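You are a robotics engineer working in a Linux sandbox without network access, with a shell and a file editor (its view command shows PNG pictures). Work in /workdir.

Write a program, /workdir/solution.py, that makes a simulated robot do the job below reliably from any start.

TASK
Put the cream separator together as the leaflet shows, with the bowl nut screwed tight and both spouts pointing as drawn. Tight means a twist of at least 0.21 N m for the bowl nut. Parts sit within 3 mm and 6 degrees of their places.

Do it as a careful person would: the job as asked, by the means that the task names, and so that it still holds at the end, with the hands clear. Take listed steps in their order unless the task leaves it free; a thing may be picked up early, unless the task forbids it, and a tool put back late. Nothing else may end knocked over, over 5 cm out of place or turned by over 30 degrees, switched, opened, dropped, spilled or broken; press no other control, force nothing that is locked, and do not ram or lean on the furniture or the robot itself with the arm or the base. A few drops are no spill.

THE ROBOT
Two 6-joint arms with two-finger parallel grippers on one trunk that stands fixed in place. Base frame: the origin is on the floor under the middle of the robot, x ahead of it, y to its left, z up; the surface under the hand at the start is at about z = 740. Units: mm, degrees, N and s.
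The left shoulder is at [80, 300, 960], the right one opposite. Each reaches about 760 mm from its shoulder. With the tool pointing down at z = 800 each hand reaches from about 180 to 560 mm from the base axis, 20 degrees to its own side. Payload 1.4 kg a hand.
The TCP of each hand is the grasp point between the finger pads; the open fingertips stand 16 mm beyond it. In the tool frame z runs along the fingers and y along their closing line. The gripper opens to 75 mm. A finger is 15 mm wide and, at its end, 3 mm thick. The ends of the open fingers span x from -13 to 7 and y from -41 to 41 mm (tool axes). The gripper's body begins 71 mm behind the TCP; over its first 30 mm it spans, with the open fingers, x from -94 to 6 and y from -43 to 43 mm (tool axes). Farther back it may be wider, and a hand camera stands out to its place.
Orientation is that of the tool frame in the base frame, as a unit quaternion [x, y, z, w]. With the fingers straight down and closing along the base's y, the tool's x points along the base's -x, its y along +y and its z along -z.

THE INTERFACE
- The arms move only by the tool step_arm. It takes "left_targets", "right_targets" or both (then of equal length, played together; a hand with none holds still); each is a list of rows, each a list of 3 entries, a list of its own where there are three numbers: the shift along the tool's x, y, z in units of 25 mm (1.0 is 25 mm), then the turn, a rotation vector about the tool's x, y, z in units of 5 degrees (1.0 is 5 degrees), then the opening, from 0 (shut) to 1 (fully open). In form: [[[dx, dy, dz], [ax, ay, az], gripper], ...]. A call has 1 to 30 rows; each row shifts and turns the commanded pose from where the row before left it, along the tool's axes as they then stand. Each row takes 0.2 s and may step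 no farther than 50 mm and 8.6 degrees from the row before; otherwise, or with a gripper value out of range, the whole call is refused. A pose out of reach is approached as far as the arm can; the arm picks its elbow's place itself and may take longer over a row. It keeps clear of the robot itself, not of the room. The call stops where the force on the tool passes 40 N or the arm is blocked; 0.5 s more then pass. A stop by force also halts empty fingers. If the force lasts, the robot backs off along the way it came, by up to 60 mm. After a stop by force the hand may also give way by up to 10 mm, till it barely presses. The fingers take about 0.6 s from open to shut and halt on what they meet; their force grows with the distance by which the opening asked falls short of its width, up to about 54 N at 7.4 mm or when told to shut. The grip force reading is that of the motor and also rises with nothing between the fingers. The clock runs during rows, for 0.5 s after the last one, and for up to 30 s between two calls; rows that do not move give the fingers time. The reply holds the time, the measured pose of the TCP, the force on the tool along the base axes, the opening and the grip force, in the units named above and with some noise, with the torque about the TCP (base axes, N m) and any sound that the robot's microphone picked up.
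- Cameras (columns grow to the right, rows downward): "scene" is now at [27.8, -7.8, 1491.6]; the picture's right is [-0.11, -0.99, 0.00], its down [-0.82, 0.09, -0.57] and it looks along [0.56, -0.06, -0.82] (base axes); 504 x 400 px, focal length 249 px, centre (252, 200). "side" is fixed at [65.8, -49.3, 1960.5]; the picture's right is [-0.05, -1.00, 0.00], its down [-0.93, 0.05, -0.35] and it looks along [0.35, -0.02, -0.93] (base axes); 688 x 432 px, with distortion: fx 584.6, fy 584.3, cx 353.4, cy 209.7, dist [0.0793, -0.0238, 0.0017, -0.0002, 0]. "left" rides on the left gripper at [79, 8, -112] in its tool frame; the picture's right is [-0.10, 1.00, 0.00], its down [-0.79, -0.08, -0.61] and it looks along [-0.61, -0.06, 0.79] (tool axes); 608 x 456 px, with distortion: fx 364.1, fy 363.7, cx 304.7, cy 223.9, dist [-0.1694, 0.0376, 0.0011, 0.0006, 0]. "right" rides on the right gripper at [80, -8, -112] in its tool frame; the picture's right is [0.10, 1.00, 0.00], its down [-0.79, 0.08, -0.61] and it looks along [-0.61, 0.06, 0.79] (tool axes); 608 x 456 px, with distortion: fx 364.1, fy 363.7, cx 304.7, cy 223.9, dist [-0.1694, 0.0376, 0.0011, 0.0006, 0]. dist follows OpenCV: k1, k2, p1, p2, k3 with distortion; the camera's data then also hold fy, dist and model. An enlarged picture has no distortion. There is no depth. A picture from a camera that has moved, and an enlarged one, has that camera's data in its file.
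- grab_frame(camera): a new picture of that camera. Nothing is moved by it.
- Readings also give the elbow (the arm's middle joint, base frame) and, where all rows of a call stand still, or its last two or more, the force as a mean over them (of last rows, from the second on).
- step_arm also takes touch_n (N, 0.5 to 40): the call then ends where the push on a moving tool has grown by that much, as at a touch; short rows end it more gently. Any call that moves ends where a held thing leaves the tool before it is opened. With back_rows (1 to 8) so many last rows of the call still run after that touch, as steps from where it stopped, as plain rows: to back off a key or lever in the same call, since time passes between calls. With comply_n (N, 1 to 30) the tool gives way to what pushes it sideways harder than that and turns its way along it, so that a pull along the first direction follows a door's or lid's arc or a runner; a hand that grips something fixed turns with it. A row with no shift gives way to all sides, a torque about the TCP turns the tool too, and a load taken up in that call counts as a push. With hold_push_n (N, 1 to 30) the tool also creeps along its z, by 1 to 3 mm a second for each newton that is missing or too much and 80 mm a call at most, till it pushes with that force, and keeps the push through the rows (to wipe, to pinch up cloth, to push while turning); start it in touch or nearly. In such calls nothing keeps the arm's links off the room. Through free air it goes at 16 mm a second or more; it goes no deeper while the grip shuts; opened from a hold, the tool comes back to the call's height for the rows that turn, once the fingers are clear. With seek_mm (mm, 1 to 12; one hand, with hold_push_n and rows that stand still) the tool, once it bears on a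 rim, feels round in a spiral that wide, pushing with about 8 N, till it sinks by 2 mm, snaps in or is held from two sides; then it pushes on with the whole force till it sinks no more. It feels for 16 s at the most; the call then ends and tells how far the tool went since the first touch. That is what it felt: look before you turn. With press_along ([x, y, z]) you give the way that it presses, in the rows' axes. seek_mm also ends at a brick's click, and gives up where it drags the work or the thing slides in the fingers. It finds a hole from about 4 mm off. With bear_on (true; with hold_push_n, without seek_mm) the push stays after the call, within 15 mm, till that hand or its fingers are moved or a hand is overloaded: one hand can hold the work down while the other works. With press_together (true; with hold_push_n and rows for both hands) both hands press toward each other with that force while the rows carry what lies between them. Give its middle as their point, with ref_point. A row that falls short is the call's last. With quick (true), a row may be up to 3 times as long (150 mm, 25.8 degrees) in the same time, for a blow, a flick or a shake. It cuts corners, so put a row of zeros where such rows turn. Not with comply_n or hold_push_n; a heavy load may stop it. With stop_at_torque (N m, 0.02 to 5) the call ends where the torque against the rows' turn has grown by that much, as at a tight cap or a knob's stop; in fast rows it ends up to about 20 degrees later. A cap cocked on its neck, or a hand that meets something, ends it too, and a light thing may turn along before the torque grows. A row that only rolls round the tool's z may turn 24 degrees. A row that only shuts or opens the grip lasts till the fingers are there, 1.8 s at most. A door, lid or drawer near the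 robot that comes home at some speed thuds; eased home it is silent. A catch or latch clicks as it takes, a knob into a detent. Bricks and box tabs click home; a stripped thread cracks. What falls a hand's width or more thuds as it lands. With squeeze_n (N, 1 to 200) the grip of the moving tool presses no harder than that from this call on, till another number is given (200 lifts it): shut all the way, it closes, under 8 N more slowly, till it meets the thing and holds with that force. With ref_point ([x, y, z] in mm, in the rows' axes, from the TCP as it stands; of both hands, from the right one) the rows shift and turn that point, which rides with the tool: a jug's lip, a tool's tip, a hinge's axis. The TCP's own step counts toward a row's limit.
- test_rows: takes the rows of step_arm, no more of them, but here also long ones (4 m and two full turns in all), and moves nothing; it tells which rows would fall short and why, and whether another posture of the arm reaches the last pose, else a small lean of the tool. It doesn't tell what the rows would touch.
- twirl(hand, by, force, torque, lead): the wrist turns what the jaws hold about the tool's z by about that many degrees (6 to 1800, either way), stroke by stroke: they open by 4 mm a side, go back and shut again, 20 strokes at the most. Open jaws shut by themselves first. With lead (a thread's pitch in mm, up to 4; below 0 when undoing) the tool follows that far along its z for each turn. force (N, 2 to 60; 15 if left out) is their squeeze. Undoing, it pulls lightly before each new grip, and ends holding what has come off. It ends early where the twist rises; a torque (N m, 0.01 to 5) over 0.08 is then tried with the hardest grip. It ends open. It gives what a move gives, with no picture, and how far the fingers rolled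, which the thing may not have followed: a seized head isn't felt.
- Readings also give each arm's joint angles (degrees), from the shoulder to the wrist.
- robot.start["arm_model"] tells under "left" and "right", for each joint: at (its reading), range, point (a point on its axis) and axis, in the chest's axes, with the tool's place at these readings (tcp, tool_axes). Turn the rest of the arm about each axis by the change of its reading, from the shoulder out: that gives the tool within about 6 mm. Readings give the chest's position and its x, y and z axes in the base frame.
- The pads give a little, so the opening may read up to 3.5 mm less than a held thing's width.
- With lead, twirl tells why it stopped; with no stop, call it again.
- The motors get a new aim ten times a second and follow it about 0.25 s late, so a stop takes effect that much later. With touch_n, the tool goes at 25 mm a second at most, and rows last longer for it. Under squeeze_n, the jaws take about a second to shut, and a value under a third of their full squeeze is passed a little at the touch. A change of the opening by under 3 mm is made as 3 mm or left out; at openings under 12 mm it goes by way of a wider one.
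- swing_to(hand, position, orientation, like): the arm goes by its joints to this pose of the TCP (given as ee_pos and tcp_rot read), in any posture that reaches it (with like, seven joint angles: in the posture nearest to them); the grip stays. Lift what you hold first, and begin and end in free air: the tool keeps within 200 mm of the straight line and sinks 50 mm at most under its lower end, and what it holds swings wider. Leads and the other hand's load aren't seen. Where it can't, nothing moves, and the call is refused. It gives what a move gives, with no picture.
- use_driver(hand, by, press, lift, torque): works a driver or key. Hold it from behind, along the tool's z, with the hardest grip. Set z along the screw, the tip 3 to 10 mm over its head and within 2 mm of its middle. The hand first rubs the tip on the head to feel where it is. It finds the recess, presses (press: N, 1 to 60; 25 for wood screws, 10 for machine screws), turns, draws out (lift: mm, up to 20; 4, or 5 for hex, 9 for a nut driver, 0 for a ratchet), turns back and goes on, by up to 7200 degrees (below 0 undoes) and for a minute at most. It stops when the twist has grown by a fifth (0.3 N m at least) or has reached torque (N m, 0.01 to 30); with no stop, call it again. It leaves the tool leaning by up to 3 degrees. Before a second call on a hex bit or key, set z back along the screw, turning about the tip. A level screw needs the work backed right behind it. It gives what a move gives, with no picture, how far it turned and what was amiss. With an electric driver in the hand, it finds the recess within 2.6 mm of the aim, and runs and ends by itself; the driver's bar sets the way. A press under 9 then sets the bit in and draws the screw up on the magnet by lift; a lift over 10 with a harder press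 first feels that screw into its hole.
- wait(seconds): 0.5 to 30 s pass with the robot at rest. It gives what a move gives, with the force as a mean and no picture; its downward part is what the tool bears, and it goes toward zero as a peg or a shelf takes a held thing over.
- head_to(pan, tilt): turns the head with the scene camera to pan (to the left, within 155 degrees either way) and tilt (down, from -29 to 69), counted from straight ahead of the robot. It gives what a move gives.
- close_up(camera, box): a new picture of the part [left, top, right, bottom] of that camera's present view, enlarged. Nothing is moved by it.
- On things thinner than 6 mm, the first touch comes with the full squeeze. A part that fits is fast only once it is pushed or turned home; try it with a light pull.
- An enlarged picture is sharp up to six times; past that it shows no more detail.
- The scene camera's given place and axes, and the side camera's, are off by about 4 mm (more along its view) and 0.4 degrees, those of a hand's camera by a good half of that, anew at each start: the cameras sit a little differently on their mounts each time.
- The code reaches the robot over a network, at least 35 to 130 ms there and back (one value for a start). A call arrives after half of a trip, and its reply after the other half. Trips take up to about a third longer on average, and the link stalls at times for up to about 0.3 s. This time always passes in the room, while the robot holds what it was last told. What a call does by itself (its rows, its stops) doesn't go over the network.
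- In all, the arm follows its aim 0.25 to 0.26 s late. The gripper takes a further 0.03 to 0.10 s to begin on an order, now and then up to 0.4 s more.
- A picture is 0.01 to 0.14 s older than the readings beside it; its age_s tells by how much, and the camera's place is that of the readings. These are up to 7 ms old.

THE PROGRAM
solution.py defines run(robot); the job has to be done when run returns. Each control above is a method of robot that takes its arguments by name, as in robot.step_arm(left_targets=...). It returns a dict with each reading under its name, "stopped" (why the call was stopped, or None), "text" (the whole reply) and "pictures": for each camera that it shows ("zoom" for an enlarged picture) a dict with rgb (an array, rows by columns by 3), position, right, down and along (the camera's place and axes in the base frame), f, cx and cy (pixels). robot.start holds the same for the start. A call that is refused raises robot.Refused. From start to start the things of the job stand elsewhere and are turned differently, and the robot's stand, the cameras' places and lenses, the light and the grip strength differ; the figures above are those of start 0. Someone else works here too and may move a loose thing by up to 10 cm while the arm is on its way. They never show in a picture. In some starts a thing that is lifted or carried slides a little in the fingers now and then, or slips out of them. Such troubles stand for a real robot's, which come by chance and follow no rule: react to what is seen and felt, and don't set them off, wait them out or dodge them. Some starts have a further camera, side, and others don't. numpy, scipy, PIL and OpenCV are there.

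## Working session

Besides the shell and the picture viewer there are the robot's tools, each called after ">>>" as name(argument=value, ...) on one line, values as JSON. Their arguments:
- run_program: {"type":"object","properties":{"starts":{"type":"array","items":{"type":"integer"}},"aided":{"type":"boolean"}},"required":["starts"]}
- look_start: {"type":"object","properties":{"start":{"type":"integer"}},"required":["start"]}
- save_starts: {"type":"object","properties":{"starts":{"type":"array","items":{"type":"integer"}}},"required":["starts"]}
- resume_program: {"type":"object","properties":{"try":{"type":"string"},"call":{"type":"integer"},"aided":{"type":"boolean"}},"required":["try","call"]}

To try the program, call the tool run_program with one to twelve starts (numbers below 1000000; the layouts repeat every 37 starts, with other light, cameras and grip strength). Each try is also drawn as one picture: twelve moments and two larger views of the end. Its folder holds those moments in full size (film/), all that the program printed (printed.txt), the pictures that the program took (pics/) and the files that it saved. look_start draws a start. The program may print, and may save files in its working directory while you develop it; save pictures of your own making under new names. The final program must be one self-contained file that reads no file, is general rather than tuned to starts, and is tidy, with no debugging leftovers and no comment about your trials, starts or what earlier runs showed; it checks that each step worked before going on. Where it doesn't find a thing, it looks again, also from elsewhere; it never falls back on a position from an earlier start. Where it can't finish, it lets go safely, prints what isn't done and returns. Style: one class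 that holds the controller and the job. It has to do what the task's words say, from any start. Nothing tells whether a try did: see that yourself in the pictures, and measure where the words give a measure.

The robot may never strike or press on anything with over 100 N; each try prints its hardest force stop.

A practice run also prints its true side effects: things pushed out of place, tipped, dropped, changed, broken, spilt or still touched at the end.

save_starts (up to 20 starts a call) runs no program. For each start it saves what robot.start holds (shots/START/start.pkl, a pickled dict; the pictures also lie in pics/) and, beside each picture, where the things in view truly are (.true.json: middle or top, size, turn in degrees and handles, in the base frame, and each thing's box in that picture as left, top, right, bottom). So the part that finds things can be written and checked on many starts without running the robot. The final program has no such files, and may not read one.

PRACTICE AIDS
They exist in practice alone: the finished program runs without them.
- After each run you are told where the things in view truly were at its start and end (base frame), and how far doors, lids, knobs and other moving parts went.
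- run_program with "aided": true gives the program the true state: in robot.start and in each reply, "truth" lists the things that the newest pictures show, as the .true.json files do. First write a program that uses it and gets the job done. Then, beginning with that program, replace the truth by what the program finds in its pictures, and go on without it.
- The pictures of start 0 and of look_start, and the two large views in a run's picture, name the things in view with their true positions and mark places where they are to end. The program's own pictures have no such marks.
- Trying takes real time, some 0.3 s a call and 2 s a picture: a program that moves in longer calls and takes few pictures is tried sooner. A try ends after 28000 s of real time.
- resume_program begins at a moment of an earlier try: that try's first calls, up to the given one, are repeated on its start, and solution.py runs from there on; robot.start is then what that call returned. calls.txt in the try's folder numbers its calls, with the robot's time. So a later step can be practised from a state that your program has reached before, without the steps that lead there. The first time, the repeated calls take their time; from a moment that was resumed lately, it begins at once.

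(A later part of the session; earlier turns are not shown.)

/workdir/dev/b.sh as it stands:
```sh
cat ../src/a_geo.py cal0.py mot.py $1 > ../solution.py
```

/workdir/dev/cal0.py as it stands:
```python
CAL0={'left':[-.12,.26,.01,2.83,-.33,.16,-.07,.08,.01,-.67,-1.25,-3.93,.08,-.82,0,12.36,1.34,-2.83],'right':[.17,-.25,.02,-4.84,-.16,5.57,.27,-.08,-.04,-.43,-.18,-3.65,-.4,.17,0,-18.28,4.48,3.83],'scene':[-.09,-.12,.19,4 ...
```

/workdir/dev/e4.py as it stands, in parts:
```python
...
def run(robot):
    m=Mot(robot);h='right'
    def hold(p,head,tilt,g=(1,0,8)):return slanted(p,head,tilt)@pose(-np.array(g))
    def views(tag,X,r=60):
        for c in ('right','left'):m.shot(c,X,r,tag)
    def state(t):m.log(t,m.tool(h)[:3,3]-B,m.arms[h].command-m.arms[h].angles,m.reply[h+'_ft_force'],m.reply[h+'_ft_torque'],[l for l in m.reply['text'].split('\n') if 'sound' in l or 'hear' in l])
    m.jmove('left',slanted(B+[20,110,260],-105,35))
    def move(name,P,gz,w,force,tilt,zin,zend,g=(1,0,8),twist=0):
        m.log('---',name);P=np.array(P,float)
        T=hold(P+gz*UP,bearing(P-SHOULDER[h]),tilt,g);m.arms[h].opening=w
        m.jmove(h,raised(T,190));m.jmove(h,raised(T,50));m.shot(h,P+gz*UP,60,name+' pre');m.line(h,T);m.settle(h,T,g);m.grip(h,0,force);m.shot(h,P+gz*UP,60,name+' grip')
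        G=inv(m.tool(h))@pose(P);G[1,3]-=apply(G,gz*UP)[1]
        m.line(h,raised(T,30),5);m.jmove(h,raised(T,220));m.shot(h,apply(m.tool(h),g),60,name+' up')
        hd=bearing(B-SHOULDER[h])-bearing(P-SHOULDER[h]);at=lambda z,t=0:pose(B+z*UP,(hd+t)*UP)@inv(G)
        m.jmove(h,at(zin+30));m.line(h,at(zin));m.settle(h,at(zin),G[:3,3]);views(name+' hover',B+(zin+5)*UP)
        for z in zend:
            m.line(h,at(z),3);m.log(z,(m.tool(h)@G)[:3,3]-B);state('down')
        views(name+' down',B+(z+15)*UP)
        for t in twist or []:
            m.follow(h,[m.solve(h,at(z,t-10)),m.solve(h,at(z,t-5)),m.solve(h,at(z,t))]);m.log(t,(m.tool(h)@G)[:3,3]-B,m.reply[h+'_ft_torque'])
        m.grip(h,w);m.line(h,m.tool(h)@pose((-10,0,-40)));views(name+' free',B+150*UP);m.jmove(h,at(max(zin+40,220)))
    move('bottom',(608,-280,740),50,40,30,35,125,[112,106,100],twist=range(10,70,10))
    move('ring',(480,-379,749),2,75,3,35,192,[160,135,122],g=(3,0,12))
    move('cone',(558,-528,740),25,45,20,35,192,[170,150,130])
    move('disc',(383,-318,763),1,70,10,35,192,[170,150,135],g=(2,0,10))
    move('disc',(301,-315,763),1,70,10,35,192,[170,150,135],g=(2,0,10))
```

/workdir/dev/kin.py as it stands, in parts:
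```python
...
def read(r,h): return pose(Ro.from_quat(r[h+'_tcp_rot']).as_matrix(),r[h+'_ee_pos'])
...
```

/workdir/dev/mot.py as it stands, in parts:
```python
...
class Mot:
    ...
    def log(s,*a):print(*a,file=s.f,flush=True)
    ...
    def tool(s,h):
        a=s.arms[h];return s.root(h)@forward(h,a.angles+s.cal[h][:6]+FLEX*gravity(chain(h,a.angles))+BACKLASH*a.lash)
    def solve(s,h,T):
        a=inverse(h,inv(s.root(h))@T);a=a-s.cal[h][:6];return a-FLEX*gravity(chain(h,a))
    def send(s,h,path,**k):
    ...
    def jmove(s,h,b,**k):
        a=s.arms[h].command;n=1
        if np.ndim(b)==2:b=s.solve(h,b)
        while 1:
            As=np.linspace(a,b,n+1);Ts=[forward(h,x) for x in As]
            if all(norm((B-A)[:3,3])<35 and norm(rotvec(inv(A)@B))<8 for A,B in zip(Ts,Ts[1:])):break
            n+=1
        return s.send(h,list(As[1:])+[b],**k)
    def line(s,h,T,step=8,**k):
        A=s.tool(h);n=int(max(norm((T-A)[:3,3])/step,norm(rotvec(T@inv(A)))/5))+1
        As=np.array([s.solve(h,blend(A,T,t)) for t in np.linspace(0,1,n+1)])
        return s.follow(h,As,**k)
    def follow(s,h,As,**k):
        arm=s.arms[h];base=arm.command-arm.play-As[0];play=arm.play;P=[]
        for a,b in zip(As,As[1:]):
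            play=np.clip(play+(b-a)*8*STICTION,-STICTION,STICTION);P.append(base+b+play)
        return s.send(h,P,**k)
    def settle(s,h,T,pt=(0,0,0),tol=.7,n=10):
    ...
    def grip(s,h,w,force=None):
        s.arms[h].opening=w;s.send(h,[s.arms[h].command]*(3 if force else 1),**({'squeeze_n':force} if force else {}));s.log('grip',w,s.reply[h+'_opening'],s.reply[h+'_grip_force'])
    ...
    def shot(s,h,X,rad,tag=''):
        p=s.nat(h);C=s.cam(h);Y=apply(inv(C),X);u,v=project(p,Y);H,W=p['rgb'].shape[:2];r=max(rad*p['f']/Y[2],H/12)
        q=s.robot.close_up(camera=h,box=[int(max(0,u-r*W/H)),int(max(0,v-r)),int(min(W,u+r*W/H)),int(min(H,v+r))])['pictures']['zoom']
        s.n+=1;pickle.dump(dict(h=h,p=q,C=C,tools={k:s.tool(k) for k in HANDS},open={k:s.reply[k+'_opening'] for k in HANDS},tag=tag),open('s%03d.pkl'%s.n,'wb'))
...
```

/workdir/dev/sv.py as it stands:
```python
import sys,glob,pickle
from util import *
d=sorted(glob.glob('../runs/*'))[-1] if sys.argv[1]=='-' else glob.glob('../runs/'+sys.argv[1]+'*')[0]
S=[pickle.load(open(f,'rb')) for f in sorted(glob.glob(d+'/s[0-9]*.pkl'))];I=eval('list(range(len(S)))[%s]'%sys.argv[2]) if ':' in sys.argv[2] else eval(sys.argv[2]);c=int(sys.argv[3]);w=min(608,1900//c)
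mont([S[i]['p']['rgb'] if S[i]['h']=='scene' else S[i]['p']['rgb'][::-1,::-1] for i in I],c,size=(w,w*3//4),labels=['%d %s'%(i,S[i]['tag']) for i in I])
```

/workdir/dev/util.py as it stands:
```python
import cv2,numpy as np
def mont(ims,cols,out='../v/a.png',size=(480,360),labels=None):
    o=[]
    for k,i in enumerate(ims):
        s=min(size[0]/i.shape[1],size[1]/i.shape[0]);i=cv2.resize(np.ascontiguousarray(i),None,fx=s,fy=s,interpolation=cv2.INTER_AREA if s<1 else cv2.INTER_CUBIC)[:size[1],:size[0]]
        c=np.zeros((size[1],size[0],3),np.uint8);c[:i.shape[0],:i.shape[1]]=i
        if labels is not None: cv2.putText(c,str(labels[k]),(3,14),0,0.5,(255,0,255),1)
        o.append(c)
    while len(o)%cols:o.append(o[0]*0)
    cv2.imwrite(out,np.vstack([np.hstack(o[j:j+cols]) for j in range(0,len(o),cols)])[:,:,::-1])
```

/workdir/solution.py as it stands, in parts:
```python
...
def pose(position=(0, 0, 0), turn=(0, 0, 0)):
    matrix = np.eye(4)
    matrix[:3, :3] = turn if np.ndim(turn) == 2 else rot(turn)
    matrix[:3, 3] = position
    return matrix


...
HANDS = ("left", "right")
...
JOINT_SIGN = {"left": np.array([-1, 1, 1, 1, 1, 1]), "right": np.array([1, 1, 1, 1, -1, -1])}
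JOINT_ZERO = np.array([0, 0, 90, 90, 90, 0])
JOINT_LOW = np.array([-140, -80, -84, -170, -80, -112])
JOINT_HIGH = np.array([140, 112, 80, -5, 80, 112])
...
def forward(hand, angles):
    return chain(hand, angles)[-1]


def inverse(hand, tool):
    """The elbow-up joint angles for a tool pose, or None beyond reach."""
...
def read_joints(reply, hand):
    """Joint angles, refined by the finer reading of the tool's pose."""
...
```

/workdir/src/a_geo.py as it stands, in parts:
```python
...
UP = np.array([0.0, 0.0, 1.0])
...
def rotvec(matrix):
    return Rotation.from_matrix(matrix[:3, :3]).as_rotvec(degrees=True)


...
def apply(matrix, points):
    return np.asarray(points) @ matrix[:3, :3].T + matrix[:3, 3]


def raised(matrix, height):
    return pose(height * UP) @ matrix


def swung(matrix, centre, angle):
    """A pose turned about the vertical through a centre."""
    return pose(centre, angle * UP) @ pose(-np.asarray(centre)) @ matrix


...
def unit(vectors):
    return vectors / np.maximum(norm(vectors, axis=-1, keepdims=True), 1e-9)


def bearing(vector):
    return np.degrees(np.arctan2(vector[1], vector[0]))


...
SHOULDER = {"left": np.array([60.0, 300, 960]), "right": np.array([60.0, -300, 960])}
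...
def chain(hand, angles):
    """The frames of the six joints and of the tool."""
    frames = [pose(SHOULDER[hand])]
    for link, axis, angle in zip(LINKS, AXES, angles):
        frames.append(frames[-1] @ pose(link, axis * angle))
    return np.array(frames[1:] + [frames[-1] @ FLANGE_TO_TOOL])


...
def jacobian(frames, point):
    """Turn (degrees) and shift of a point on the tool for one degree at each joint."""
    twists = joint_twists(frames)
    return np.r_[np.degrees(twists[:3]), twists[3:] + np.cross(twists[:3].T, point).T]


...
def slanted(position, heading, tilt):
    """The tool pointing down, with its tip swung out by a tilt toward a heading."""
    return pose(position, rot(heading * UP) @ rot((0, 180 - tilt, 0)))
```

View /workdir/v/a.png

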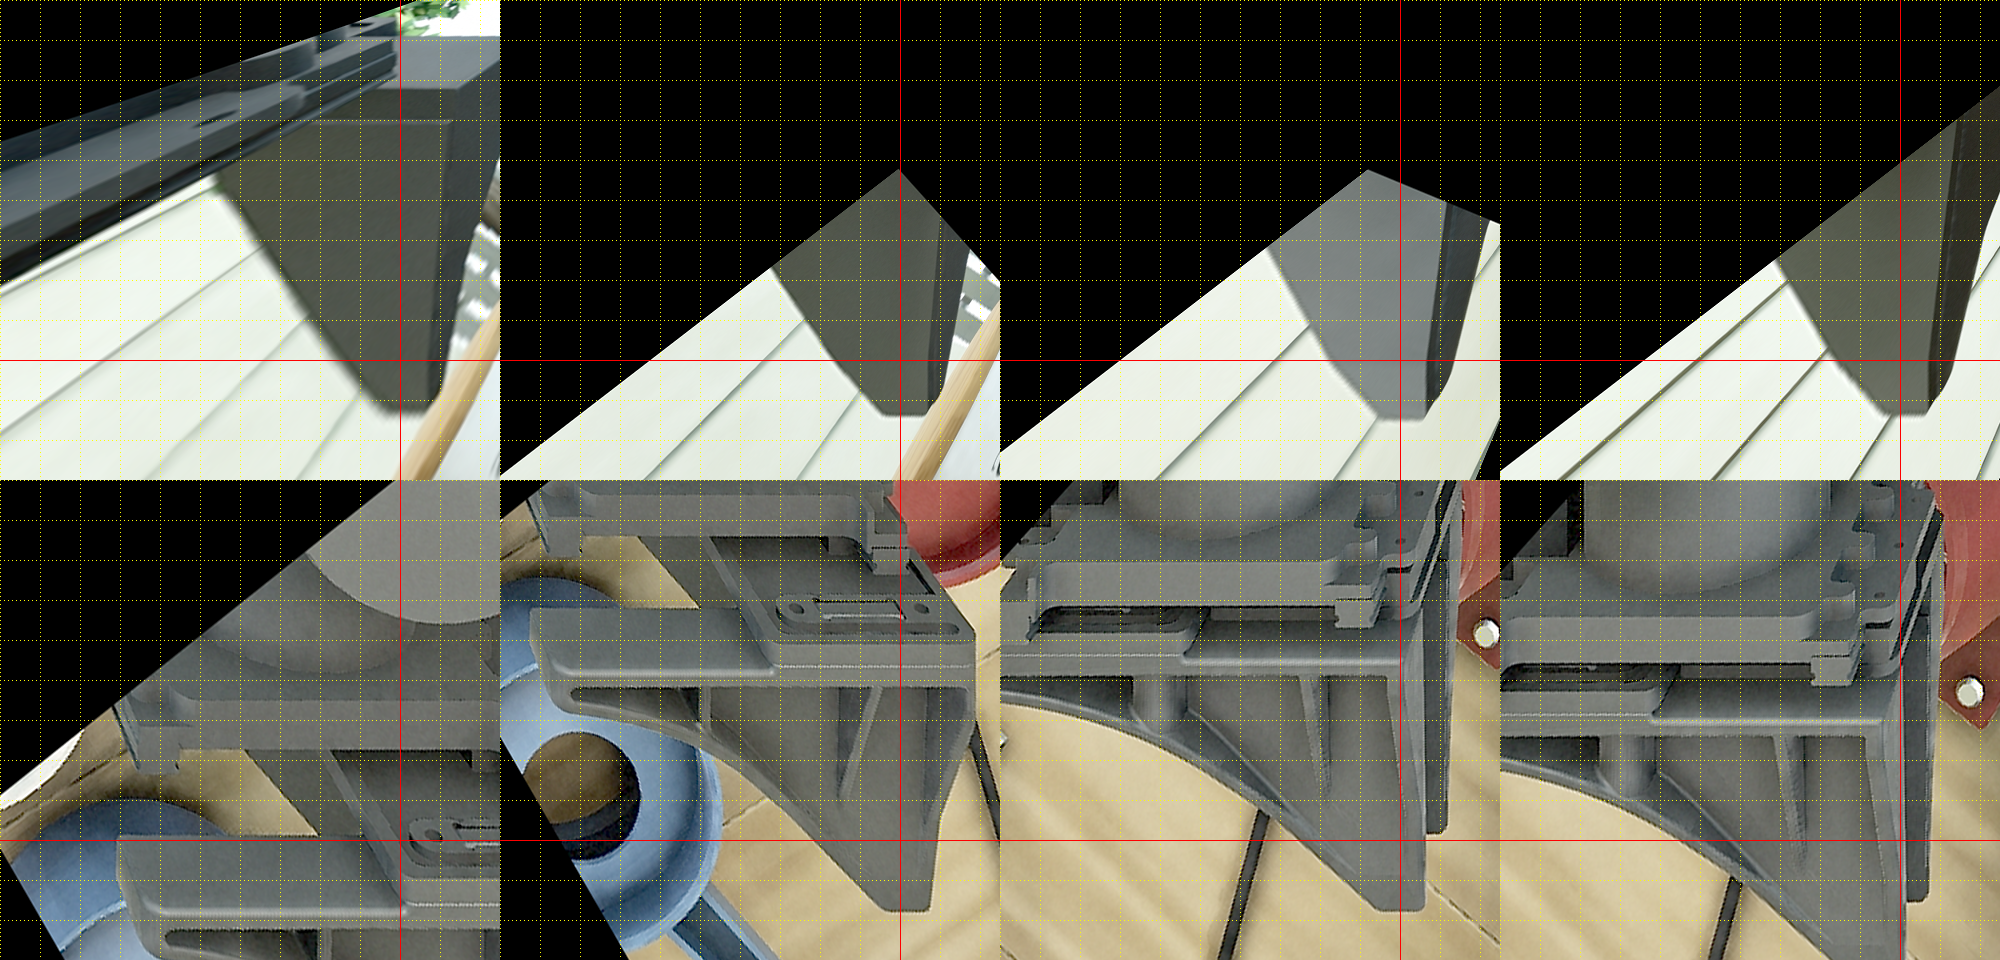

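```bash
cd /workdir/dev; cat > dry.py <<'E'
import sys,os,pickle;sys.path.insert(0,'/workdir')
from solution import *
st=pickle.load(open('/workdir/shots/0/start.pkl','rb'));os.makedirs('/tmp/dry',exist_ok=True);os.chdir('/tmp/dry')
class R:
    start=st;Refused=KeyError
    T={h:forward(h,read_joints(st,h)) for h in HANDS};g={h:75 for h in HANDS};warned=0
    def wait(s,**k):
        r=dict(st,stopped=None)
        for h in HANDS:
            a=inverse(h,s.T[h]);r[h+'_ee_pos']=s.T[h][:3,3];r[h+'_tcp_rot']=Rotation.from_matrix(s.T[h][:3,:3]).as_quat();r[h+'_joint angles']=np.insert(a*JOINT_SIGN[h]+JOINT_ZERO,2,0);r[h+'_opening']=s.g[h]
            if ((a<JOINT_LOW-3)|(a>JOINT_HIGH+3)).any() and s.warned<8:s.warned+=1;print('limit',h,a,s.T[h][:3,3])
        return r
    def step_arm(s,**k):
        for h in HANDS:
            for d,w,g in k.get(h+'_targets',[]):
                assert norm(d)<=2 and norm(w)<=1.72;s.T[h]=s.T[h]@pose(np.array(d)*25,np.array(w)*5);s.g[h]=g*75
        return s.wait()
    def grab_frame(s,camera):return st
    def close_up(s,camera,box):
        assert box[2]>box[0] and box[3]>box[1];return {'pictures':{'zoom':st['pictures'][camera]}}
run(R());print('dry ok')
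E
sed -i 's/slanted(B+\[20,110,260\],-105,35)/slanted(B+[-30,90,210],-72,42)/' e4.py; sh b.sh e4.py; python dry.py 2>&1 | tail -12
```

```text
    move('bottom',(608,-280,740),50,40,30,35,125,[112,106,100],twist=range(10,70,10))
    ~~~~^^^^^^^^^^^^^^^^^^^^^^^^^^^^^^^^^^^^^^^^^^^^^^^^^^^^^^^^^^^^^^^^^^^^^^^^^^^^^
  File "/workdir/solution.py", line 255, in move
    m.line(h,raised(T,30),5);m.jmove(h,raised(T,220));m.shot(h,apply(m.tool(h),g),60,name+' up')
                             ~~~~~~~^^^^^^^^^^^^^^^^^
  File "/workdir/solution.py", line 199, in jmove
    if np.ndim(b)==2:b=s.solve(h,b)
                       ~~~~~~~^^^^^
  File "/workdir/solution.py", line 183, in solve
    a=inverse(h,inv(s.root(h))@T);a=a-s.cal[h][:6];return a-FLEX*gravity(chain(h,a))
                                    ~^~~~~~~~~~~~~
TypeError: unsupported operand type(s) for -: 'NoneType' and 'float'
```

```bash
cd /workdir/dev; python - <<'E'
s=open('e4.py').read()
s=s.replace("m.jmove(h,raised(T,190));","hi=raised(T,200);v=(P-SHOULDER[h])*[1,1,0];hi[:3,3]-=unit(v)*max(0,norm(v)-480);m.jmove(h,hi);").replace("raised(T,220)","hi")
open('e4.py','w').write(s)
E
sh b.sh e4.py; python dry.py 2>&1 | tail -12
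```

```text
dry ok
```

>>> run_program(starts=[0], aided=true)

```text
start 0: the program crashed; ended at 185 s after 156 calls; force stops 0; side effects: none; picture: runs/010_start0/film.png
truly, at the start (base frame, mm): bowl bottom middle [608.0, -280.0, 780.0], turned 97.0 degrees; rubber ring middle [480.0, -379.0, 751.0], turned -68.0 degrees; distributor cone middle [558.0, -528.0, 759.0], turned 40.0 degrees; cone disc middle [301.0, -315.0, 768.0], turned -92.0 degrees; cone disc middle [298.0, -397.0, 768.0], turned -92.0 degrees; cone disc middle [295.0, -479.0, 768.0], turned -92.0 degrees; cone disc middle [292.0, -561.0, 768.0], turned -92.0 degrees; cone disc middle [383.0, -318.0, 768.0], turned -92.0 degrees; cone disc middle [380.0, -400.0, 768.0], turned -92.0 degrees; cone disc middle [374.0, -564.0, 768.0], turned -92.0 degrees; necked disc middle [377.0, -482.0, 773.0], turned -92.0 degrees; bowl hood middle [604.0, -399.0, 769.0], turned -117.0 degrees; milk spout middle [571.0, 56.0, 769.0], turned -14.0 degrees; cream spout middle [348.0, 353.0, 757.0], turned -100.0 degrees; float chamber middle [393.0, 67.0, 761.0], turned -179.0 degrees; float middle [293.0, -104.0, 753.0], turned -144.0 degrees
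truly, at the end (base frame, mm): bowl bottom middle [450.0, -120.0, 886.0], turned 153.0 degrees; rubber ring middle [456.0, -133.0, 859.0], turned -48.0 degrees; distributor cone middle [450.0, -120.0, 882.0], turned 89.0 degrees; cone disc middle [301.0, -315.0, 768.0], turned -92.0 degrees; cone disc middle [298.0, -397.0, 768.0], turned -92.0 degrees; cone disc middle [295.0, -479.0, 768.0], turned -92.0 degrees; cone disc middle [292.0, -561.0, 768.0], turned -92.0 degrees; cone disc middle [451.0, -120.0, 869.0], turned -63.0 degrees; cone disc middle [380.0, -400.0, 768.0], turned -92.0 degrees; cone disc middle [374.0, -564.0, 768.0], turned -92.0 degrees; necked disc middle [377.0, -482.0, 773.0], turned -92.0 degrees; bowl hood middle [604.0, -399.0, 769.0], turned -117.0 degrees; milk spout middle [571.0, 56.0, 769.0], turned -14.0 degrees; cream spout middle [348.0, 353.0, 757.0], turned -100.0 degrees; float chamber middle [393.0, 67.0, 761.0], turned -179.0 degrees; float middle [293.0, -104.0, 753.0], turned -144.0 degrees
Traceback (most recent call last):
  File "solution.py", line 268, in run
    move('disc',(301,-315,763),1,70,10,35,192,[170,150,135],g=(2,0,10))
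    ~~~~^^^^^^^^^^^^^^^^^^^^^^^^^^^^^^^^^^^^^^^^^^^^^^^^^^^^^^^^^^^^^^^
  File "solution.py", line 257, in move
    m.jmove(h,at(zin+30));m.line(h,at(zin));m.settle(h,at(zin),G[:3,3]);views(name+' hover',B+(zin+5)*UP)
                                            ~~~~~~~~^^^^^^^^^^^^^^^^^^^
  File "solution.py", line 224, in settle
    d=best[1];s.send(h,[arm.command+.8*d+(d!=0)*(np.sign(d)*STICTION-arm.play)])
              ~~~~~~^^^^^^^^^^^^^^^^^^^^^^^^^^^^^^^^^^^^^^^^^^^^^^^^^^^^^^^^^^^^
  File "solution.py", line 190, in send
    s.reply=s.robot.step_arm(**{h+'_targets':rows},**k);arm.command=np.array(a)
            ~~~~~~~~~~~~~~~~^^^^^^^^^^^^^^^^^^^^^^^^^^^
Refused: row 1 steps farther than a row can; nothing moved
```

```bash
cd /workdir/dev; cat $(ls -d ../runs/* | tail -1)/log.txt; python sv.py - : 9
```

```text
--- bottom
settle right 2.5/0.6/0.2 1.4/2.3/0.3 0.5/0.6/0.3
grip 0 13.3 31.6
settle right 2.3/-1.6/0.6 1.5/0.9/0.3 1.7/1.0/0.3 0.3/0.6/0.4
112 [  0.17   0.41 114.32]
down [ -2.22  -0.49 171.08] [-0.03 -0.13  0.57 -1.63  0.56  0.15] [-0.2, 0.2, -0.1] [-0.03, 0.05, -0.03] []
106 [ -0.01   0.37 112.48]
down [ -2.6   -0.65 169.23] [-0.11  0.58  1.08 -2.56  0.76  0.2 ] [-2.8, -1.5, 6.7] [-0.15, 0.16, -0.04] []
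100 [  6.27   2.89 112.11]
down [  2.2    1.25 168.76] [-0.21  1.7   1.62 -2.31  0.98  0.23] [-1.7, -1.6, 7.5] [-0.12, 0.2, -0.02] []
10 [  6.27   5.07 111.98] [-0.07, 0.11, -0.04]
20 [  6.81   6.97 110.79] [-0.06, 0.07, 0.01]
30 [  5.92   7.71 107.37] [-0.01, 0.02, -0.08]
40 [  5.43   9.37 107.  ] [0.03, -0.01, -0.19]
50 [  4.22   9.98 106.87] [0.13, 0.03, -0.25]
60 [  2.38  10.2  106.84] [0.03, 0.04, -0.18]
grip 40 40.3 0.1
--- ring
settle right 0.8/-0.5/0.4 0.2/1.2/0.3 0.5/0.4/0.2
grip 0 34.6 1.7
settle right 1.5/3.3/0.5 0.3/3.1/0.5 0.7/-0.7/0.2
STOP stopped in row 6 (right hand): the held thing left the tool; the commanded pose is now the measured one
160 [  0.     0.36 176.4 ]
down [ -0.94  -0.15 192.18] [0. 0. 0. 0. 0. 0.] [-0.9, 0.2, -0.7] [-0.01, 0.0, 0.0] []
135 [ 22.08   8.7  163.65]
down [ 19.47   7.56 179.21] [0.05 2.24 1.72 3.17 0.18 0.2 ] [0.5, 0.0, 4.8] [-0.03, -0.01, -0.04] []
122 [  7.18   3.26 126.1 ]
down [  5.68   2.59 141.83] [-0.04  2.35  1.64  5.48  0.62  0.19] [2.4, 1.1, 3.9] [0.02, -0.02, -0.01] []
grip 75 56.2 0.0
--- cone
settle right 2.8/-3.3/0.2 1.7/-0.2/0.2 1.0/2.8/0.1 0.9/3.0/0.1 0.9/2.6/0.2 0.2/0.0/0.2
grip 0 20.2 15.7
settle right 1.8/-4.4/0.5 1.5/0.2/0.2 1.7/0.3/0.2 1.3/0.7/0.1 1.2/0.6/0.3 0.6/0.3/0.3
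170 [ -0.59   0.45 170.37]
down [ -3.88  -1.13 203.44] [-0.24  0.48  0.07 -0.21 -0.05  0.08] [-1.2, -1.1, -0.7] [0.02, 0.03, 0.03] []
150 [ -0.12  -0.42 151.08]
down [ -3.31  -2.03 184.17] [-0.01  0.46  0.43 -0.73 -0.36  0.25] [-1.0, 1.6, 0.3] [-0.03, 0.03, -0.04] []
130 [ -0.1   -0.72 130.53]
down [ -3.4   -2.3  163.61] [ 0.14  0.56  0.43 -0.86 -0.86  0.07] [0.3, 0.2, 1.3] [0.0, 0.06, 0.08] []
grip 45 45.0 0.0
--- disc
settle right 1.2/-0.9/0.2 1.3/0.5/0.2 0.2/0.1/0.3
grip 0 51.1 11.4
settle right 3.6/-3.3/0.5 1.9/-0.2/0.5 0.8/0.7/0.5 1.5/1.2/0.4 0.2/-0.3/0.4
170 [  0.76   0.99 173.15]
down [ -1.77  -0.18 184.19] [ 0.03  0.55  0.5  -0.37 -0.03  0.14] [-0.6, -0.1, 0.7] [-0.03, 0.04, 0.0] []
150 [ -0.43   0.5  150.37]
down [ -2.88  -0.64 161.43] [-0.11  0.56  0.61 -0.57  0.04  0.23] [0.1, -0.9, 0.5] [0.0, 0.02, 0.02] []
135 [ -0.56   0.27 134.42]
down [ -3.    -0.87 145.49] [-0.14  0.48  0.67 -0.73  0.07  0.34] [-0.4, -0.1, 0.2] [-0.02, 0.01, -0.03] []
grip 70 70.2 0.0
--- disc
settle right 4.0/-48.9/0.3 4.0/-48.9/0.3 4.0/-48.9/0.3 4.0/-48.9/0.3 4.0/-48.9/0.3 4.0/-48.9/0.3 3.8/-48.2/0.3 18.0/-54.8/1.2 31.7/-59.8/2.8 26.5/-75.1/2.2 6.2/-96.5/2.3
grip 0 0.0 41.8
```

```bash
cd /workdir/dev; python sv.py - "[0,1,3,4,5,6,9,10,11,13,15,17,19,21,22,24,28,29,30,31,32,33,34,35]" 6
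```

```text
(no output)
```

View /workdir/v/a.png

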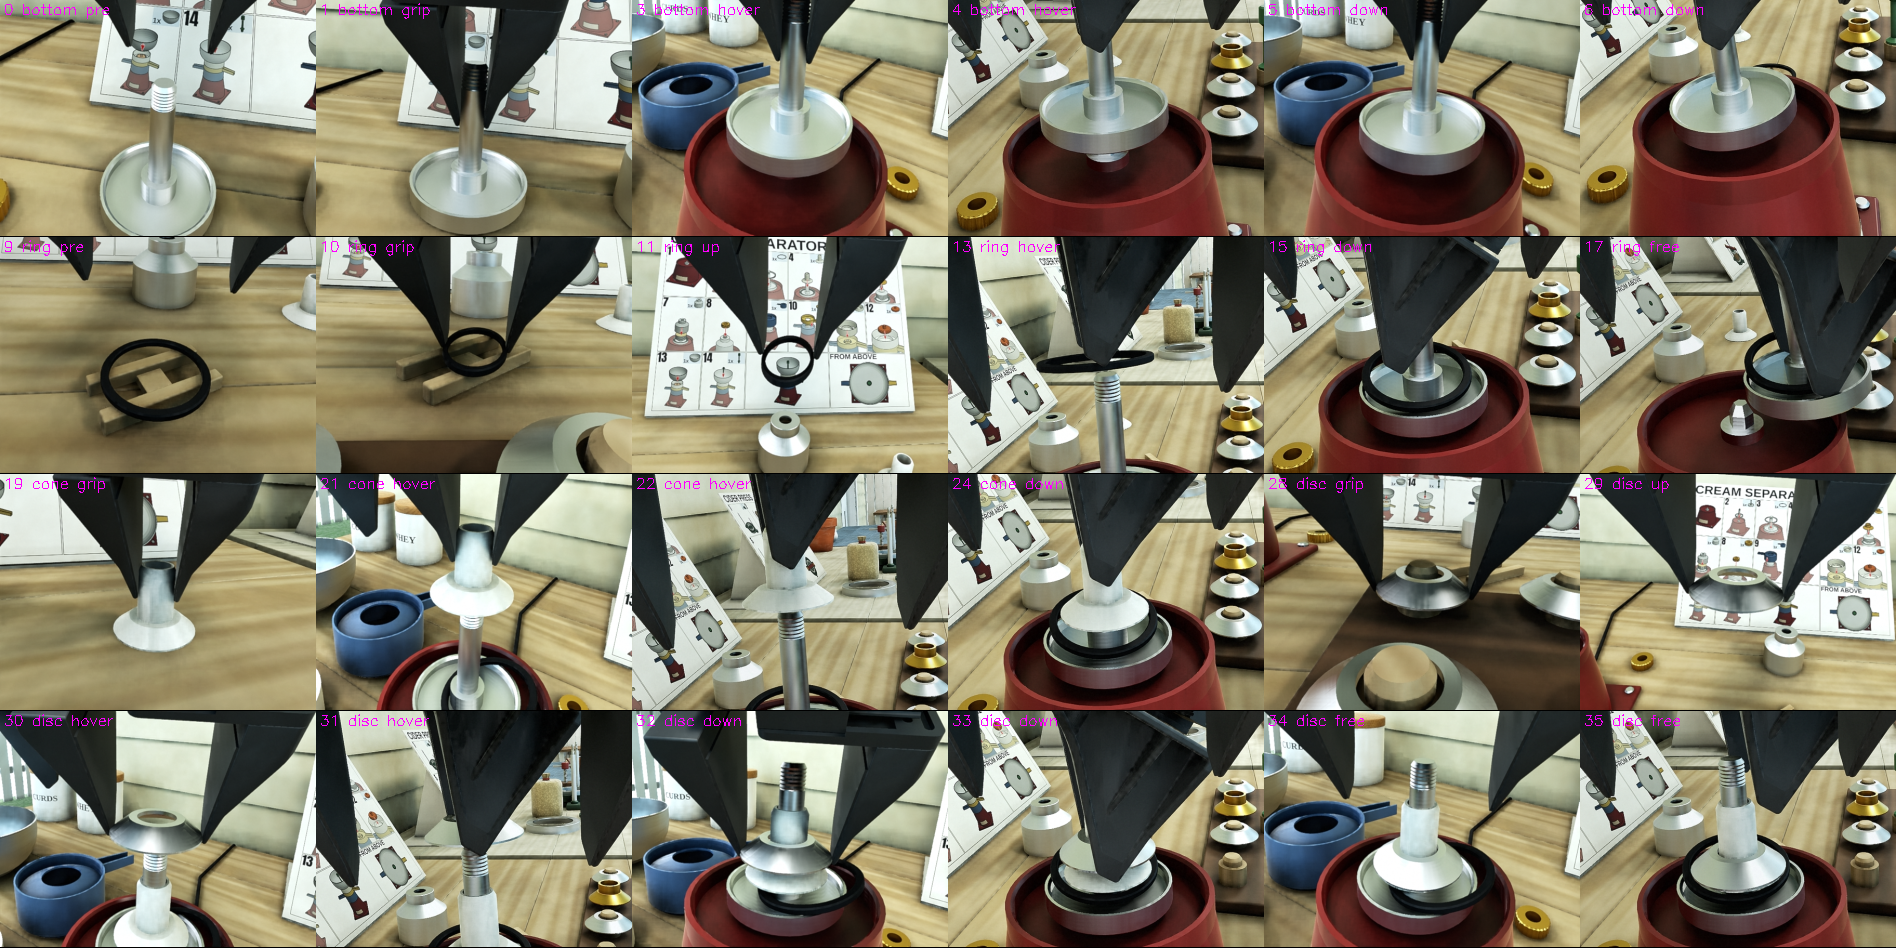

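```bash
cd /workdir/dev; cat >> mot.py <<'E'
STIFF=np.radians([80,80,80,10,10,10])
B=np.array([450.1,-120,740])
def hold(p,head,tilt,g=(1,0,8)):return slanted(p,head,tilt)@pose(-np.array(g))
class Ex(Mot):
    def push(m,h,F,pt):
        fr=chain(h,m.arms[h].angles);return -F*np.degrees(jacobian(fr,apply(fr[-1],pt))[5])/1000/STIFF
    def views(m,tag,X,r=60,cs=HANDS):
        for c in cs:m.shot(c,X,r,tag)
    def st(m,h,G,t):m.log(t,(m.tool(h)@G)[:3,3]-B,m.arms[h].command-m.arms[h].angles,m.reply[h+'_ft_force'],m.reply[h+'_ft_torque'][2],m.reply[h+'_opening'],*[l for l in m.reply['text'].split('\n') if 'sound' in l or 'hear' in l])
    def pick(m,h,name,P,gz,w,force,tilt,g=(1,0,8),side=0,dh=0,close=0,high=200):
        m.log('---',name);P=np.array(P,float);hd=bearing(P-SHOULDER[h])+dh
        T=hold(P+gz*UP,hd,tilt,g)@pose((0,side,0));m.arms[h].opening=w
        hi=raised(T,high);v=(P-SHOULDER[h])*[1,1,0];hi[:3,3]-=unit(v)*max(0,norm(v)-480);m.jmove(h,hi);m.jmove(h,raised(T,40));m.settle(h,raised(T,40),g,2);m.line(h,T);m.settle(h,T,g);m.grip(h,close,force)
        G=inv(m.tool(h))@pose(P,hd*UP);G[1,3]-=apply(G,[0,side,gz])[1];m.shot(h,P+gz*UP,60+abs(side),name+' grip')
        m.line(h,raised(T,30),5);m.jmove(h,hi);return G
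    def place(m,h,name,G,zin,zs,dh=0,cs=HANDS,r=60):
        at=lambda z,t=0:pose(B+z*UP,(bearing(B-SHOULDER[h])+dh+t)*UP)@inv(G)
        m.jmove(h,at(zin+30));m.line(h,at(zin));m.settle(h,at(zin),G[:3,3]);m.views(name+' hover',B+(zin+5)*UP,r,cs)
        for z in zs:m.line(h,at(z),3);m.st(h,G,z)
        m.views(name+' down',B+(z+15)*UP,r,cs[:1]);return at
    def leave(m,h,name,w,z=150,r=60,c='left',up=60):
        m.grip(h,w,200);m.line(h,m.tool(h)@pose((-10,0,-40)));m.jmove(h,raised(m.tool(h),up));m.shot(c,B+z*UP,r,name+' free')
E
cat > e5.py <<'E'
def run(robot):
    m=Ex(robot);h='right'
    if hasattr(robot,'test_rows'):
      for P,hd,t in[((301,-315,764),0,35),((301,-315,764),0,20),((202,-315,764),80,20),((230,-80,764),50,20),((220,-560,764),-60,20),((800,-300,770),0,60)]:
        D=inv(forward(h,m.arms[h].command))@raised(slanted(P,hd,t),200);r=robot.test_rows(right_targets=[[(D[:3,3]/25).tolist(),(rotvec(D)/5).tolist(),1.]]+[[(-slanted(P,hd,t)[2,:3]*2).tolist(),[0,0,0],1.]]*4);m.log({k:v for k,v in r.items() if k!='truth'})
    m.jmove('left',slanted(B+[-30,110,210],-72,42))
    G=m.pick(h,'bottom',(608,-280,740),32,40,200,35);at=m.place(h,'bottom',G,125,[113],cs=['left'])
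    m.send(h,[m.arms[h].command+m.push(h,2.5,G[:3,3])]);z=113
    for t in range(8,70,8):
        A=m.tool(h);m.follow(h,[m.solve(h,swung(A,B,u)) for u in (0,4,8)]);m.st(h,G,t)
        if (m.tool(h)@G)[2,3]<740+110:break
    m.line(h,at(105.5,t),2);m.st(h,G,'seat');m.leave(h,'bottom',40)
    G=m.pick(h,'ring',(480,-379,749),2,20,10,25,g=(2,0,12),side=28.8);m.place(h,'ring',G,195,[160,135,122]);m.leave(h,'ring',14)
    G=m.pick(h,'cone',(558,-528,740),25,45,20,35);m.place(h,'cone',G,192,[150,123],cs=['left']);m.leave(h,'cone',45)
    for k,(x,y) in enumerate([(383,-318),(301,-315),(298,-397),(295,-479),(292,-561),(380,-400),(374,-564)]):
        G=m.pick(h,'disc',(x,y,763),1,66,10,18,g=(2,0,10));m.place(h,'disc',G,192,[126+2.5*k],cs=[]);m.leave(h,'disc',66)
    G=m.pick(h,'neck',(377,-482,763),18,45,15,18,g=(2,0,10),dh=35);m.place(h,'neck',G,192,[144],cs=['left']);m.leave(h,'neck',45)
    G=m.pick(h,'hood',(604,-399,740),53,55,30,35,g=(2,0,9));m.place(h,'hood',G,192,[150,135,125,118,113]);m.leave(h,'hood',55,up=30)
    G=m.pick(h,'nut',(585.5,-185.5,740),7,50,30,38,g=(3,0,11),high=230);m.place(h,'nut',G,192,[185,181],dh=45)
E
cat > t.py <<'E'
import ba,numpy as np
x=np.load('x.npy');print([(o[0],x[v]) for o,v in zip(ba.O,ba.VO) if o[0] in('nut','milk','cream','tank','plug')])
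E
python t.py; sh b.sh e5.py; python dry.py 2>&1 | tail -12
```

```text
[('milk', array([539.19,  64.24, 740.  ])), ('cream', array([354.14, 386.06, 740.  ])), ('nut', array([ 578.95, -182.2 ,  740.  ])), ('tank', array([545.39, 262.05, 740.  ])), ('plug', array([ 337.41, -439.59,  762.  ]))]
dry ok
```

```bash
cd /workdir/dev; sed -i 's/(585.5,-185.5,740),7,50,30,38,g=(3,0,11),high=230/(579,-182.2,740),7,50,30,38,g=(3,0,11),high=230,dh=45/' e5.py; sh b.sh e5.py; python dry.py 2>&1 | tail -3
```

```text
dry ok
```

>>> run_program(starts=[0], aided=true)

```text
start 0: the program ran to its end; ended at 439 s after 348 calls; force stops 2, the hardest at 72 N; side effects: sep nut is still touched; sep hood does not stay where it was left; picture: runs/011_start0/film.png
truly, at the start (base frame, mm): bowl bottom middle [608.0, -280.0, 780.0], turned 97.0 degrees; rubber ring middle [480.0, -379.0, 751.0], turned -68.0 degrees; distributor cone middle [558.0, -528.0, 759.0], turned 40.0 degrees; cone disc middle [301.0, -315.0, 768.0], turned -92.0 degrees; cone disc middle [298.0, -397.0, 768.0], turned -92.0 degrees; cone disc middle [295.0, -479.0, 768.0], turned -92.0 degrees; cone disc middle [292.0, -561.0, 768.0], turned -92.0 degrees; cone disc middle [383.0, -318.0, 768.0], turned -92.0 degrees; cone disc middle [380.0, -400.0, 768.0], turned -92.0 degrees; cone disc middle [374.0, -564.0, 768.0], turned -92.0 degrees; necked disc middle [377.0, -482.0, 773.0], turned -92.0 degrees; bowl hood middle [604.0, -399.0, 769.0], turned -117.0 degrees; milk spout middle [571.0, 56.0, 769.0], turned -14.0 degrees; cream spout middle [348.0, 353.0, 757.0], turned -100.0 degrees; float chamber middle [393.0, 67.0, 761.0], turned -179.0 degrees; float middle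 [293.0, -104.0, 753.0], turned -144.0 degrees
truly, at the end (base frame, mm): bowl bottom middle [450.0, -120.0, 886.0], turned 150.0 degrees; rubber ring middle [449.0, -119.0, 853.0], turned -22.0 degrees; distributor cone middle [449.0, -119.0, 883.0], turned 96.0 degrees; cone disc middle [449.0, -119.0, 872.0], turned -59.0 degrees; cone disc middle [449.0, -119.0, 875.0], turned -60.0 degrees; cone disc middle [298.0, -442.0, 757.0], turned -2.0 degrees; cone disc middle [450.0, -119.0, 878.0], turned -24.0 degrees; cone disc middle [449.0, -120.0, 869.0], turned -57.0 degrees; cone disc middle [449.0, -119.0, 881.0], turned -50.0 degrees; cone disc middle [449.0, -119.0, 884.0], turned -25.0 degrees; necked disc middle [450.0, -119.0, 893.0], turned -75.0 degrees; bowl hood middle [449.0, -118.0, 886.0], turned -83.0 degrees; milk spout middle [571.0, 56.0, 769.0], turned -14.0 degrees; cream spout middle [348.0, 353.0, 757.0], turned -100.0 degrees; float chamber middle [393.0, 67.0, 761.0], turned -179.0 degrees; float middle [293.0, -104.0, 753.0], turned -144.0 degrees
```

```bash
cd /workdir/dev; grep -v settle $(ls -d ../runs/* | tail -1)/log.txt; grep settle $(ls -d ../runs/* | tail -1)/log.txt | awk '{printf "%d ", NF-3}'; python sv.py - : 8
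```

```text
{'stopped': None, 'text': "right hand would fall short: row 4, 5 (row 4: the arm would meet the robot's body; short by 10.0 mm and 0.0 degrees; no clear posture reaches the last pose from here; it does with the tool turned by [-17.0, 21.0, -12.0] degrees about the base axes)", 'right hand would fall short': "row 4, 5 (row 4: the arm would meet the robot's body; short by 10.0 mm and 0.0 degrees; no clear posture reaches the last pose from here; it does with the tool turned by [-17.0, 21.0, -12.0] degrees about the base axes)", 'pictures': {}}
{'stopped': None, 'text': "right hand would fall short: row 5 (row 5: the arm would meet the robot's body; short by 15.0 mm and 0.0 degrees; no clear posture reaches the last pose from here; it does with the tool turned by [-14.0, 0.0, -5.0] degrees about the base axes)", 'right hand would fall short': "row 5 (row 5: the arm would meet the robot's body; short by 15.0 mm and 0.0 degrees; no clear posture reaches the last pose from here; it does with the tool turned by [-14.0, 0.0, -5.0] degrees about the base axes)", 'pictures': {}}
{'stopped': None, 'text': "right hand would fall short: row 3, 4, 5 (row 3: the arm would meet the robot's body; short by 14.0 mm and 0.0 degrees; no clear posture reaches the last pose from here; it does with the tool turned by [5.0, 28.0, 10.0] degrees about the base axes)", 'right hand would fall short': "row 3, 4, 5 (row 3: the arm would meet the robot's body; short by 14.0 mm and 0.0 degrees; no clear posture reaches the last pose from here; it does with the tool turned by [5.0, 28.0, 10.0] degrees about the base axes)", 'pictures': {}}
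{'stopped': None, 'text': "right hand would fall short: row 5 (row 5: the arm would meet the robot's body; short by 27.0 mm and 0.0 degrees; no clear posture reaches the last pose from here; it does with the tool turned by [-11.0, 10.0, 0.0] degrees about the base axes)", 'right hand would fall short': "row 5 (row 5: the arm would meet the robot's body; short by 27.0 mm and 0.0 degrees; no clear posture reaches the last pose from here; it does with the tool turned by [-11.0, 10.0, 0.0] degrees about the base axes)", 'pictures': {}}
{'stopped': None, 'text': 'every row is in reach', 'every row is in reach': '', 'pictures': {}}
{'stopped': None, 'text': 'right hand would fall short: row 1, 2, 3, 4, 5 (row 1: the arm is stretched; short by 89.0 mm and 9.0 degrees; no clear posture reaches the last pose from here)', 'right hand would fall short': 'row 1, 2, 3, 4, 5 (row 1: the arm is stretched; short by 89.0 mm and 9.0 degrees; no clear posture reaches the last pose from here)', 'pictures': {}}
--- bottom
grip 0 13.0 54.2
113 [ -0.78   0.34 113.54] [ 0.18 -0.22  0.61 -1.86 -0.12 -0.03] [-0.4, -0.7, -1.2] 0.02 13.0
8 [ -0.55   0.63 112.8 ] [-0.08  0.58  0.3   0.27  0.92  0.49] [-1.3, -1.5, 0.4] -0.03 13.0
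16 [ -0.44   0.24 112.44] [-0.12  0.76 -0.15  0.81  1.05  0.26] [-1.3, -0.4, 0.9] 0.0 13.0
24 [ -0.43  -0.13 109.45] [-0.13  0.36 -0.22  1.05  1.11  0.1 ] [0.3, 1.2, -1.9] -0.04 13.0
seat [ -0.44   0.09 106.54] [-0.06  0.54 -0.26  0.79  0.85 -0.01] [-0.9, -1.3, -0.7] 0.03 13.0
grip 40 40.0 0.1
--- ring
grip 0 3.2 11.8
160 [  0.59   2.21 160.45] [ 0.19  0.3   0.56 -0.31 -0.24  0.08] [1.6, 0.3, 1.3] 0.0 3.2
135 [ -0.72   0.93 134.94] [-0.01  0.33  0.51 -0.32 -0.13  0.16] [-0.2, 0.8, 0.5] 0.01 3.2
122 [  0.12   1.07 122.61] [-0.08  0.26  0.76 -0.5  -0.03  0.22] [-0.4, 0.8, 0.7] 0.01 3.2
grip 14 14.4 0.1
--- cone
grip 0 20.2 16.2
150 [ -1.25  -0.15 149.85] [ 0.01  0.14  1.16 -1.06  0.35 -0.15] [1.3, 0.6, 0.9] 0.02 20.2
123 [ -0.72   0.22 123.52] [-0.04  0.41  0.84 -0.86  0.39 -0.15] [1.0, -0.3, 2.0] 0.02 20.2
grip 45 45.4 0.0
--- disc
grip 0 51.5 7.2
126.0 [  1.1    0.89 131.36] [ 0.21  0.35  0.92 -0.79 -0.37 -0.16] [-0.8, -0.2, 1.4] -0.01 51.5
grip 66 66.6 0.1
--- disc
grip 0 51.1 13.7
128.5 [  0.08   1.35 130.28] [-0.02  0.55  0.74 -0.54  0.16  0.01] [-0.3, -0.7, 1.5] -0.01 51.1
grip 66 66.2 0.0
--- disc
grip 0 51.1 13.4
131.0 [  0.04   1.46 137.68] [ 0.12  0.65  0.96 -1.13 -0.15  0.35] [-0.2, -0.4, 1.1] -0.01 51.1
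grip 66 65.9 0.0
--- disc
STOP stopped in row 1 (right hand): the force on the tool passed its limit at 72 N (the readings are from after the stop); the commanded pose is now the measured one
grip 0 47.5 0.2
STOP stopped in row 4 (right hand): the held thing left the tool; the commanded pose is now the measured one
STOP stopped in row 14 (right hand): the force on the tool passed its limit at 61 N (the readings are from after the stop); the commanded pose is now the measured one
133.5 [  9.06  11.15 143.59] [0. 0. 0. 0. 0. 0.] [-0.3, 0.8, 0.3] 0.0 0.0
grip 66 66.2 0.1
--- disc
grip 0 51.1 13.3
136.0 [ -1.6   -1.22 140.67] [ 0.2   1.57  0.22 -2.2   0.29  0.09] [0.7, -0.2, 1.5] 0.02 50.4
grip 66 66.2 0.1
--- disc
grip 0 50.4 10.9
138.5 [ -0.52  -0.94 143.26] [ 0.12  1.87 -0.02 -2.09  0.29 -0.09] [0.5, 0.4, 1.2] 0.02 50.4
grip 66 66.2 0.1
--- disc
grip 0 50.0 11.3
141.0 [ -2.    -0.64 144.91] [ 0.11  1.7   0.17 -2.16  0.91  0.21] [1.0, -0.1, 1.3] 0.02 50.0
grip 66 66.2 0.0
--- neck
grip 0 26.3 11.2
144 [ -0.42  -0.45 143.96] [-0.05  2.14 -0.47 -1.35  0.64  0.23] [-0.5, 0.2, 0.6] -0.04 25.9
grip 45 45.0 0.1
--- hood
grip 0 33.5 26.3
150 [ -2.24  -0.43 151.25] [ 0.29  1.43  0.65 -3.54  0.48 -0.01] [0.3, 0.0, -0.1] -0.01 33.5
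135 [ -1.2  -0.4 134.3] [ 0.22  1.44  0.57 -3.71  0.58 -0.02] [-0.4, -0.2, 0.6] -0.04 33.5
125 [ -0.79  -0.01 126.48] [ 0.17  1.86  0.28 -3.65  0.57 -0.14] [-0.5, 0.6, 0.1] 0.0 33.5
118 [ -0.83  -0.24 117.49] [ 0.18  2.1  -0.21 -3.29  0.54 -0.38] [0.1, -0.1, 0.0] 0.01 33.5
113 [  0.29   0.04 116.11] [ 0.15  2.48 -0.08 -3.54  0.57 -0.39] [-2.4, -1.7, 1.0] 0.01 33.5
grip 55 55.4 0.1
--- nut
grip 0 30.6 25.7
185 [ -0.48  -0.25 186.03] [ 0.3   1.82  0.   -2.62  1.02 -0.13] [0.5, 0.4, 0.5] -0.03 30.6
181 [ -0.29  -0.13 185.27] [ 0.23  2.22  0.4  -3.25  1.37 -0.26] [-0.5, -0.8, 1.1] -0.02 30.6
1 1 1 1 0 5 2 3 3 1 2 3 0 0 8 1 7 1 1 10 10 2 5 4 3 10 3 3 6 4 2 3 8 3 2 1 2 8 3 
```

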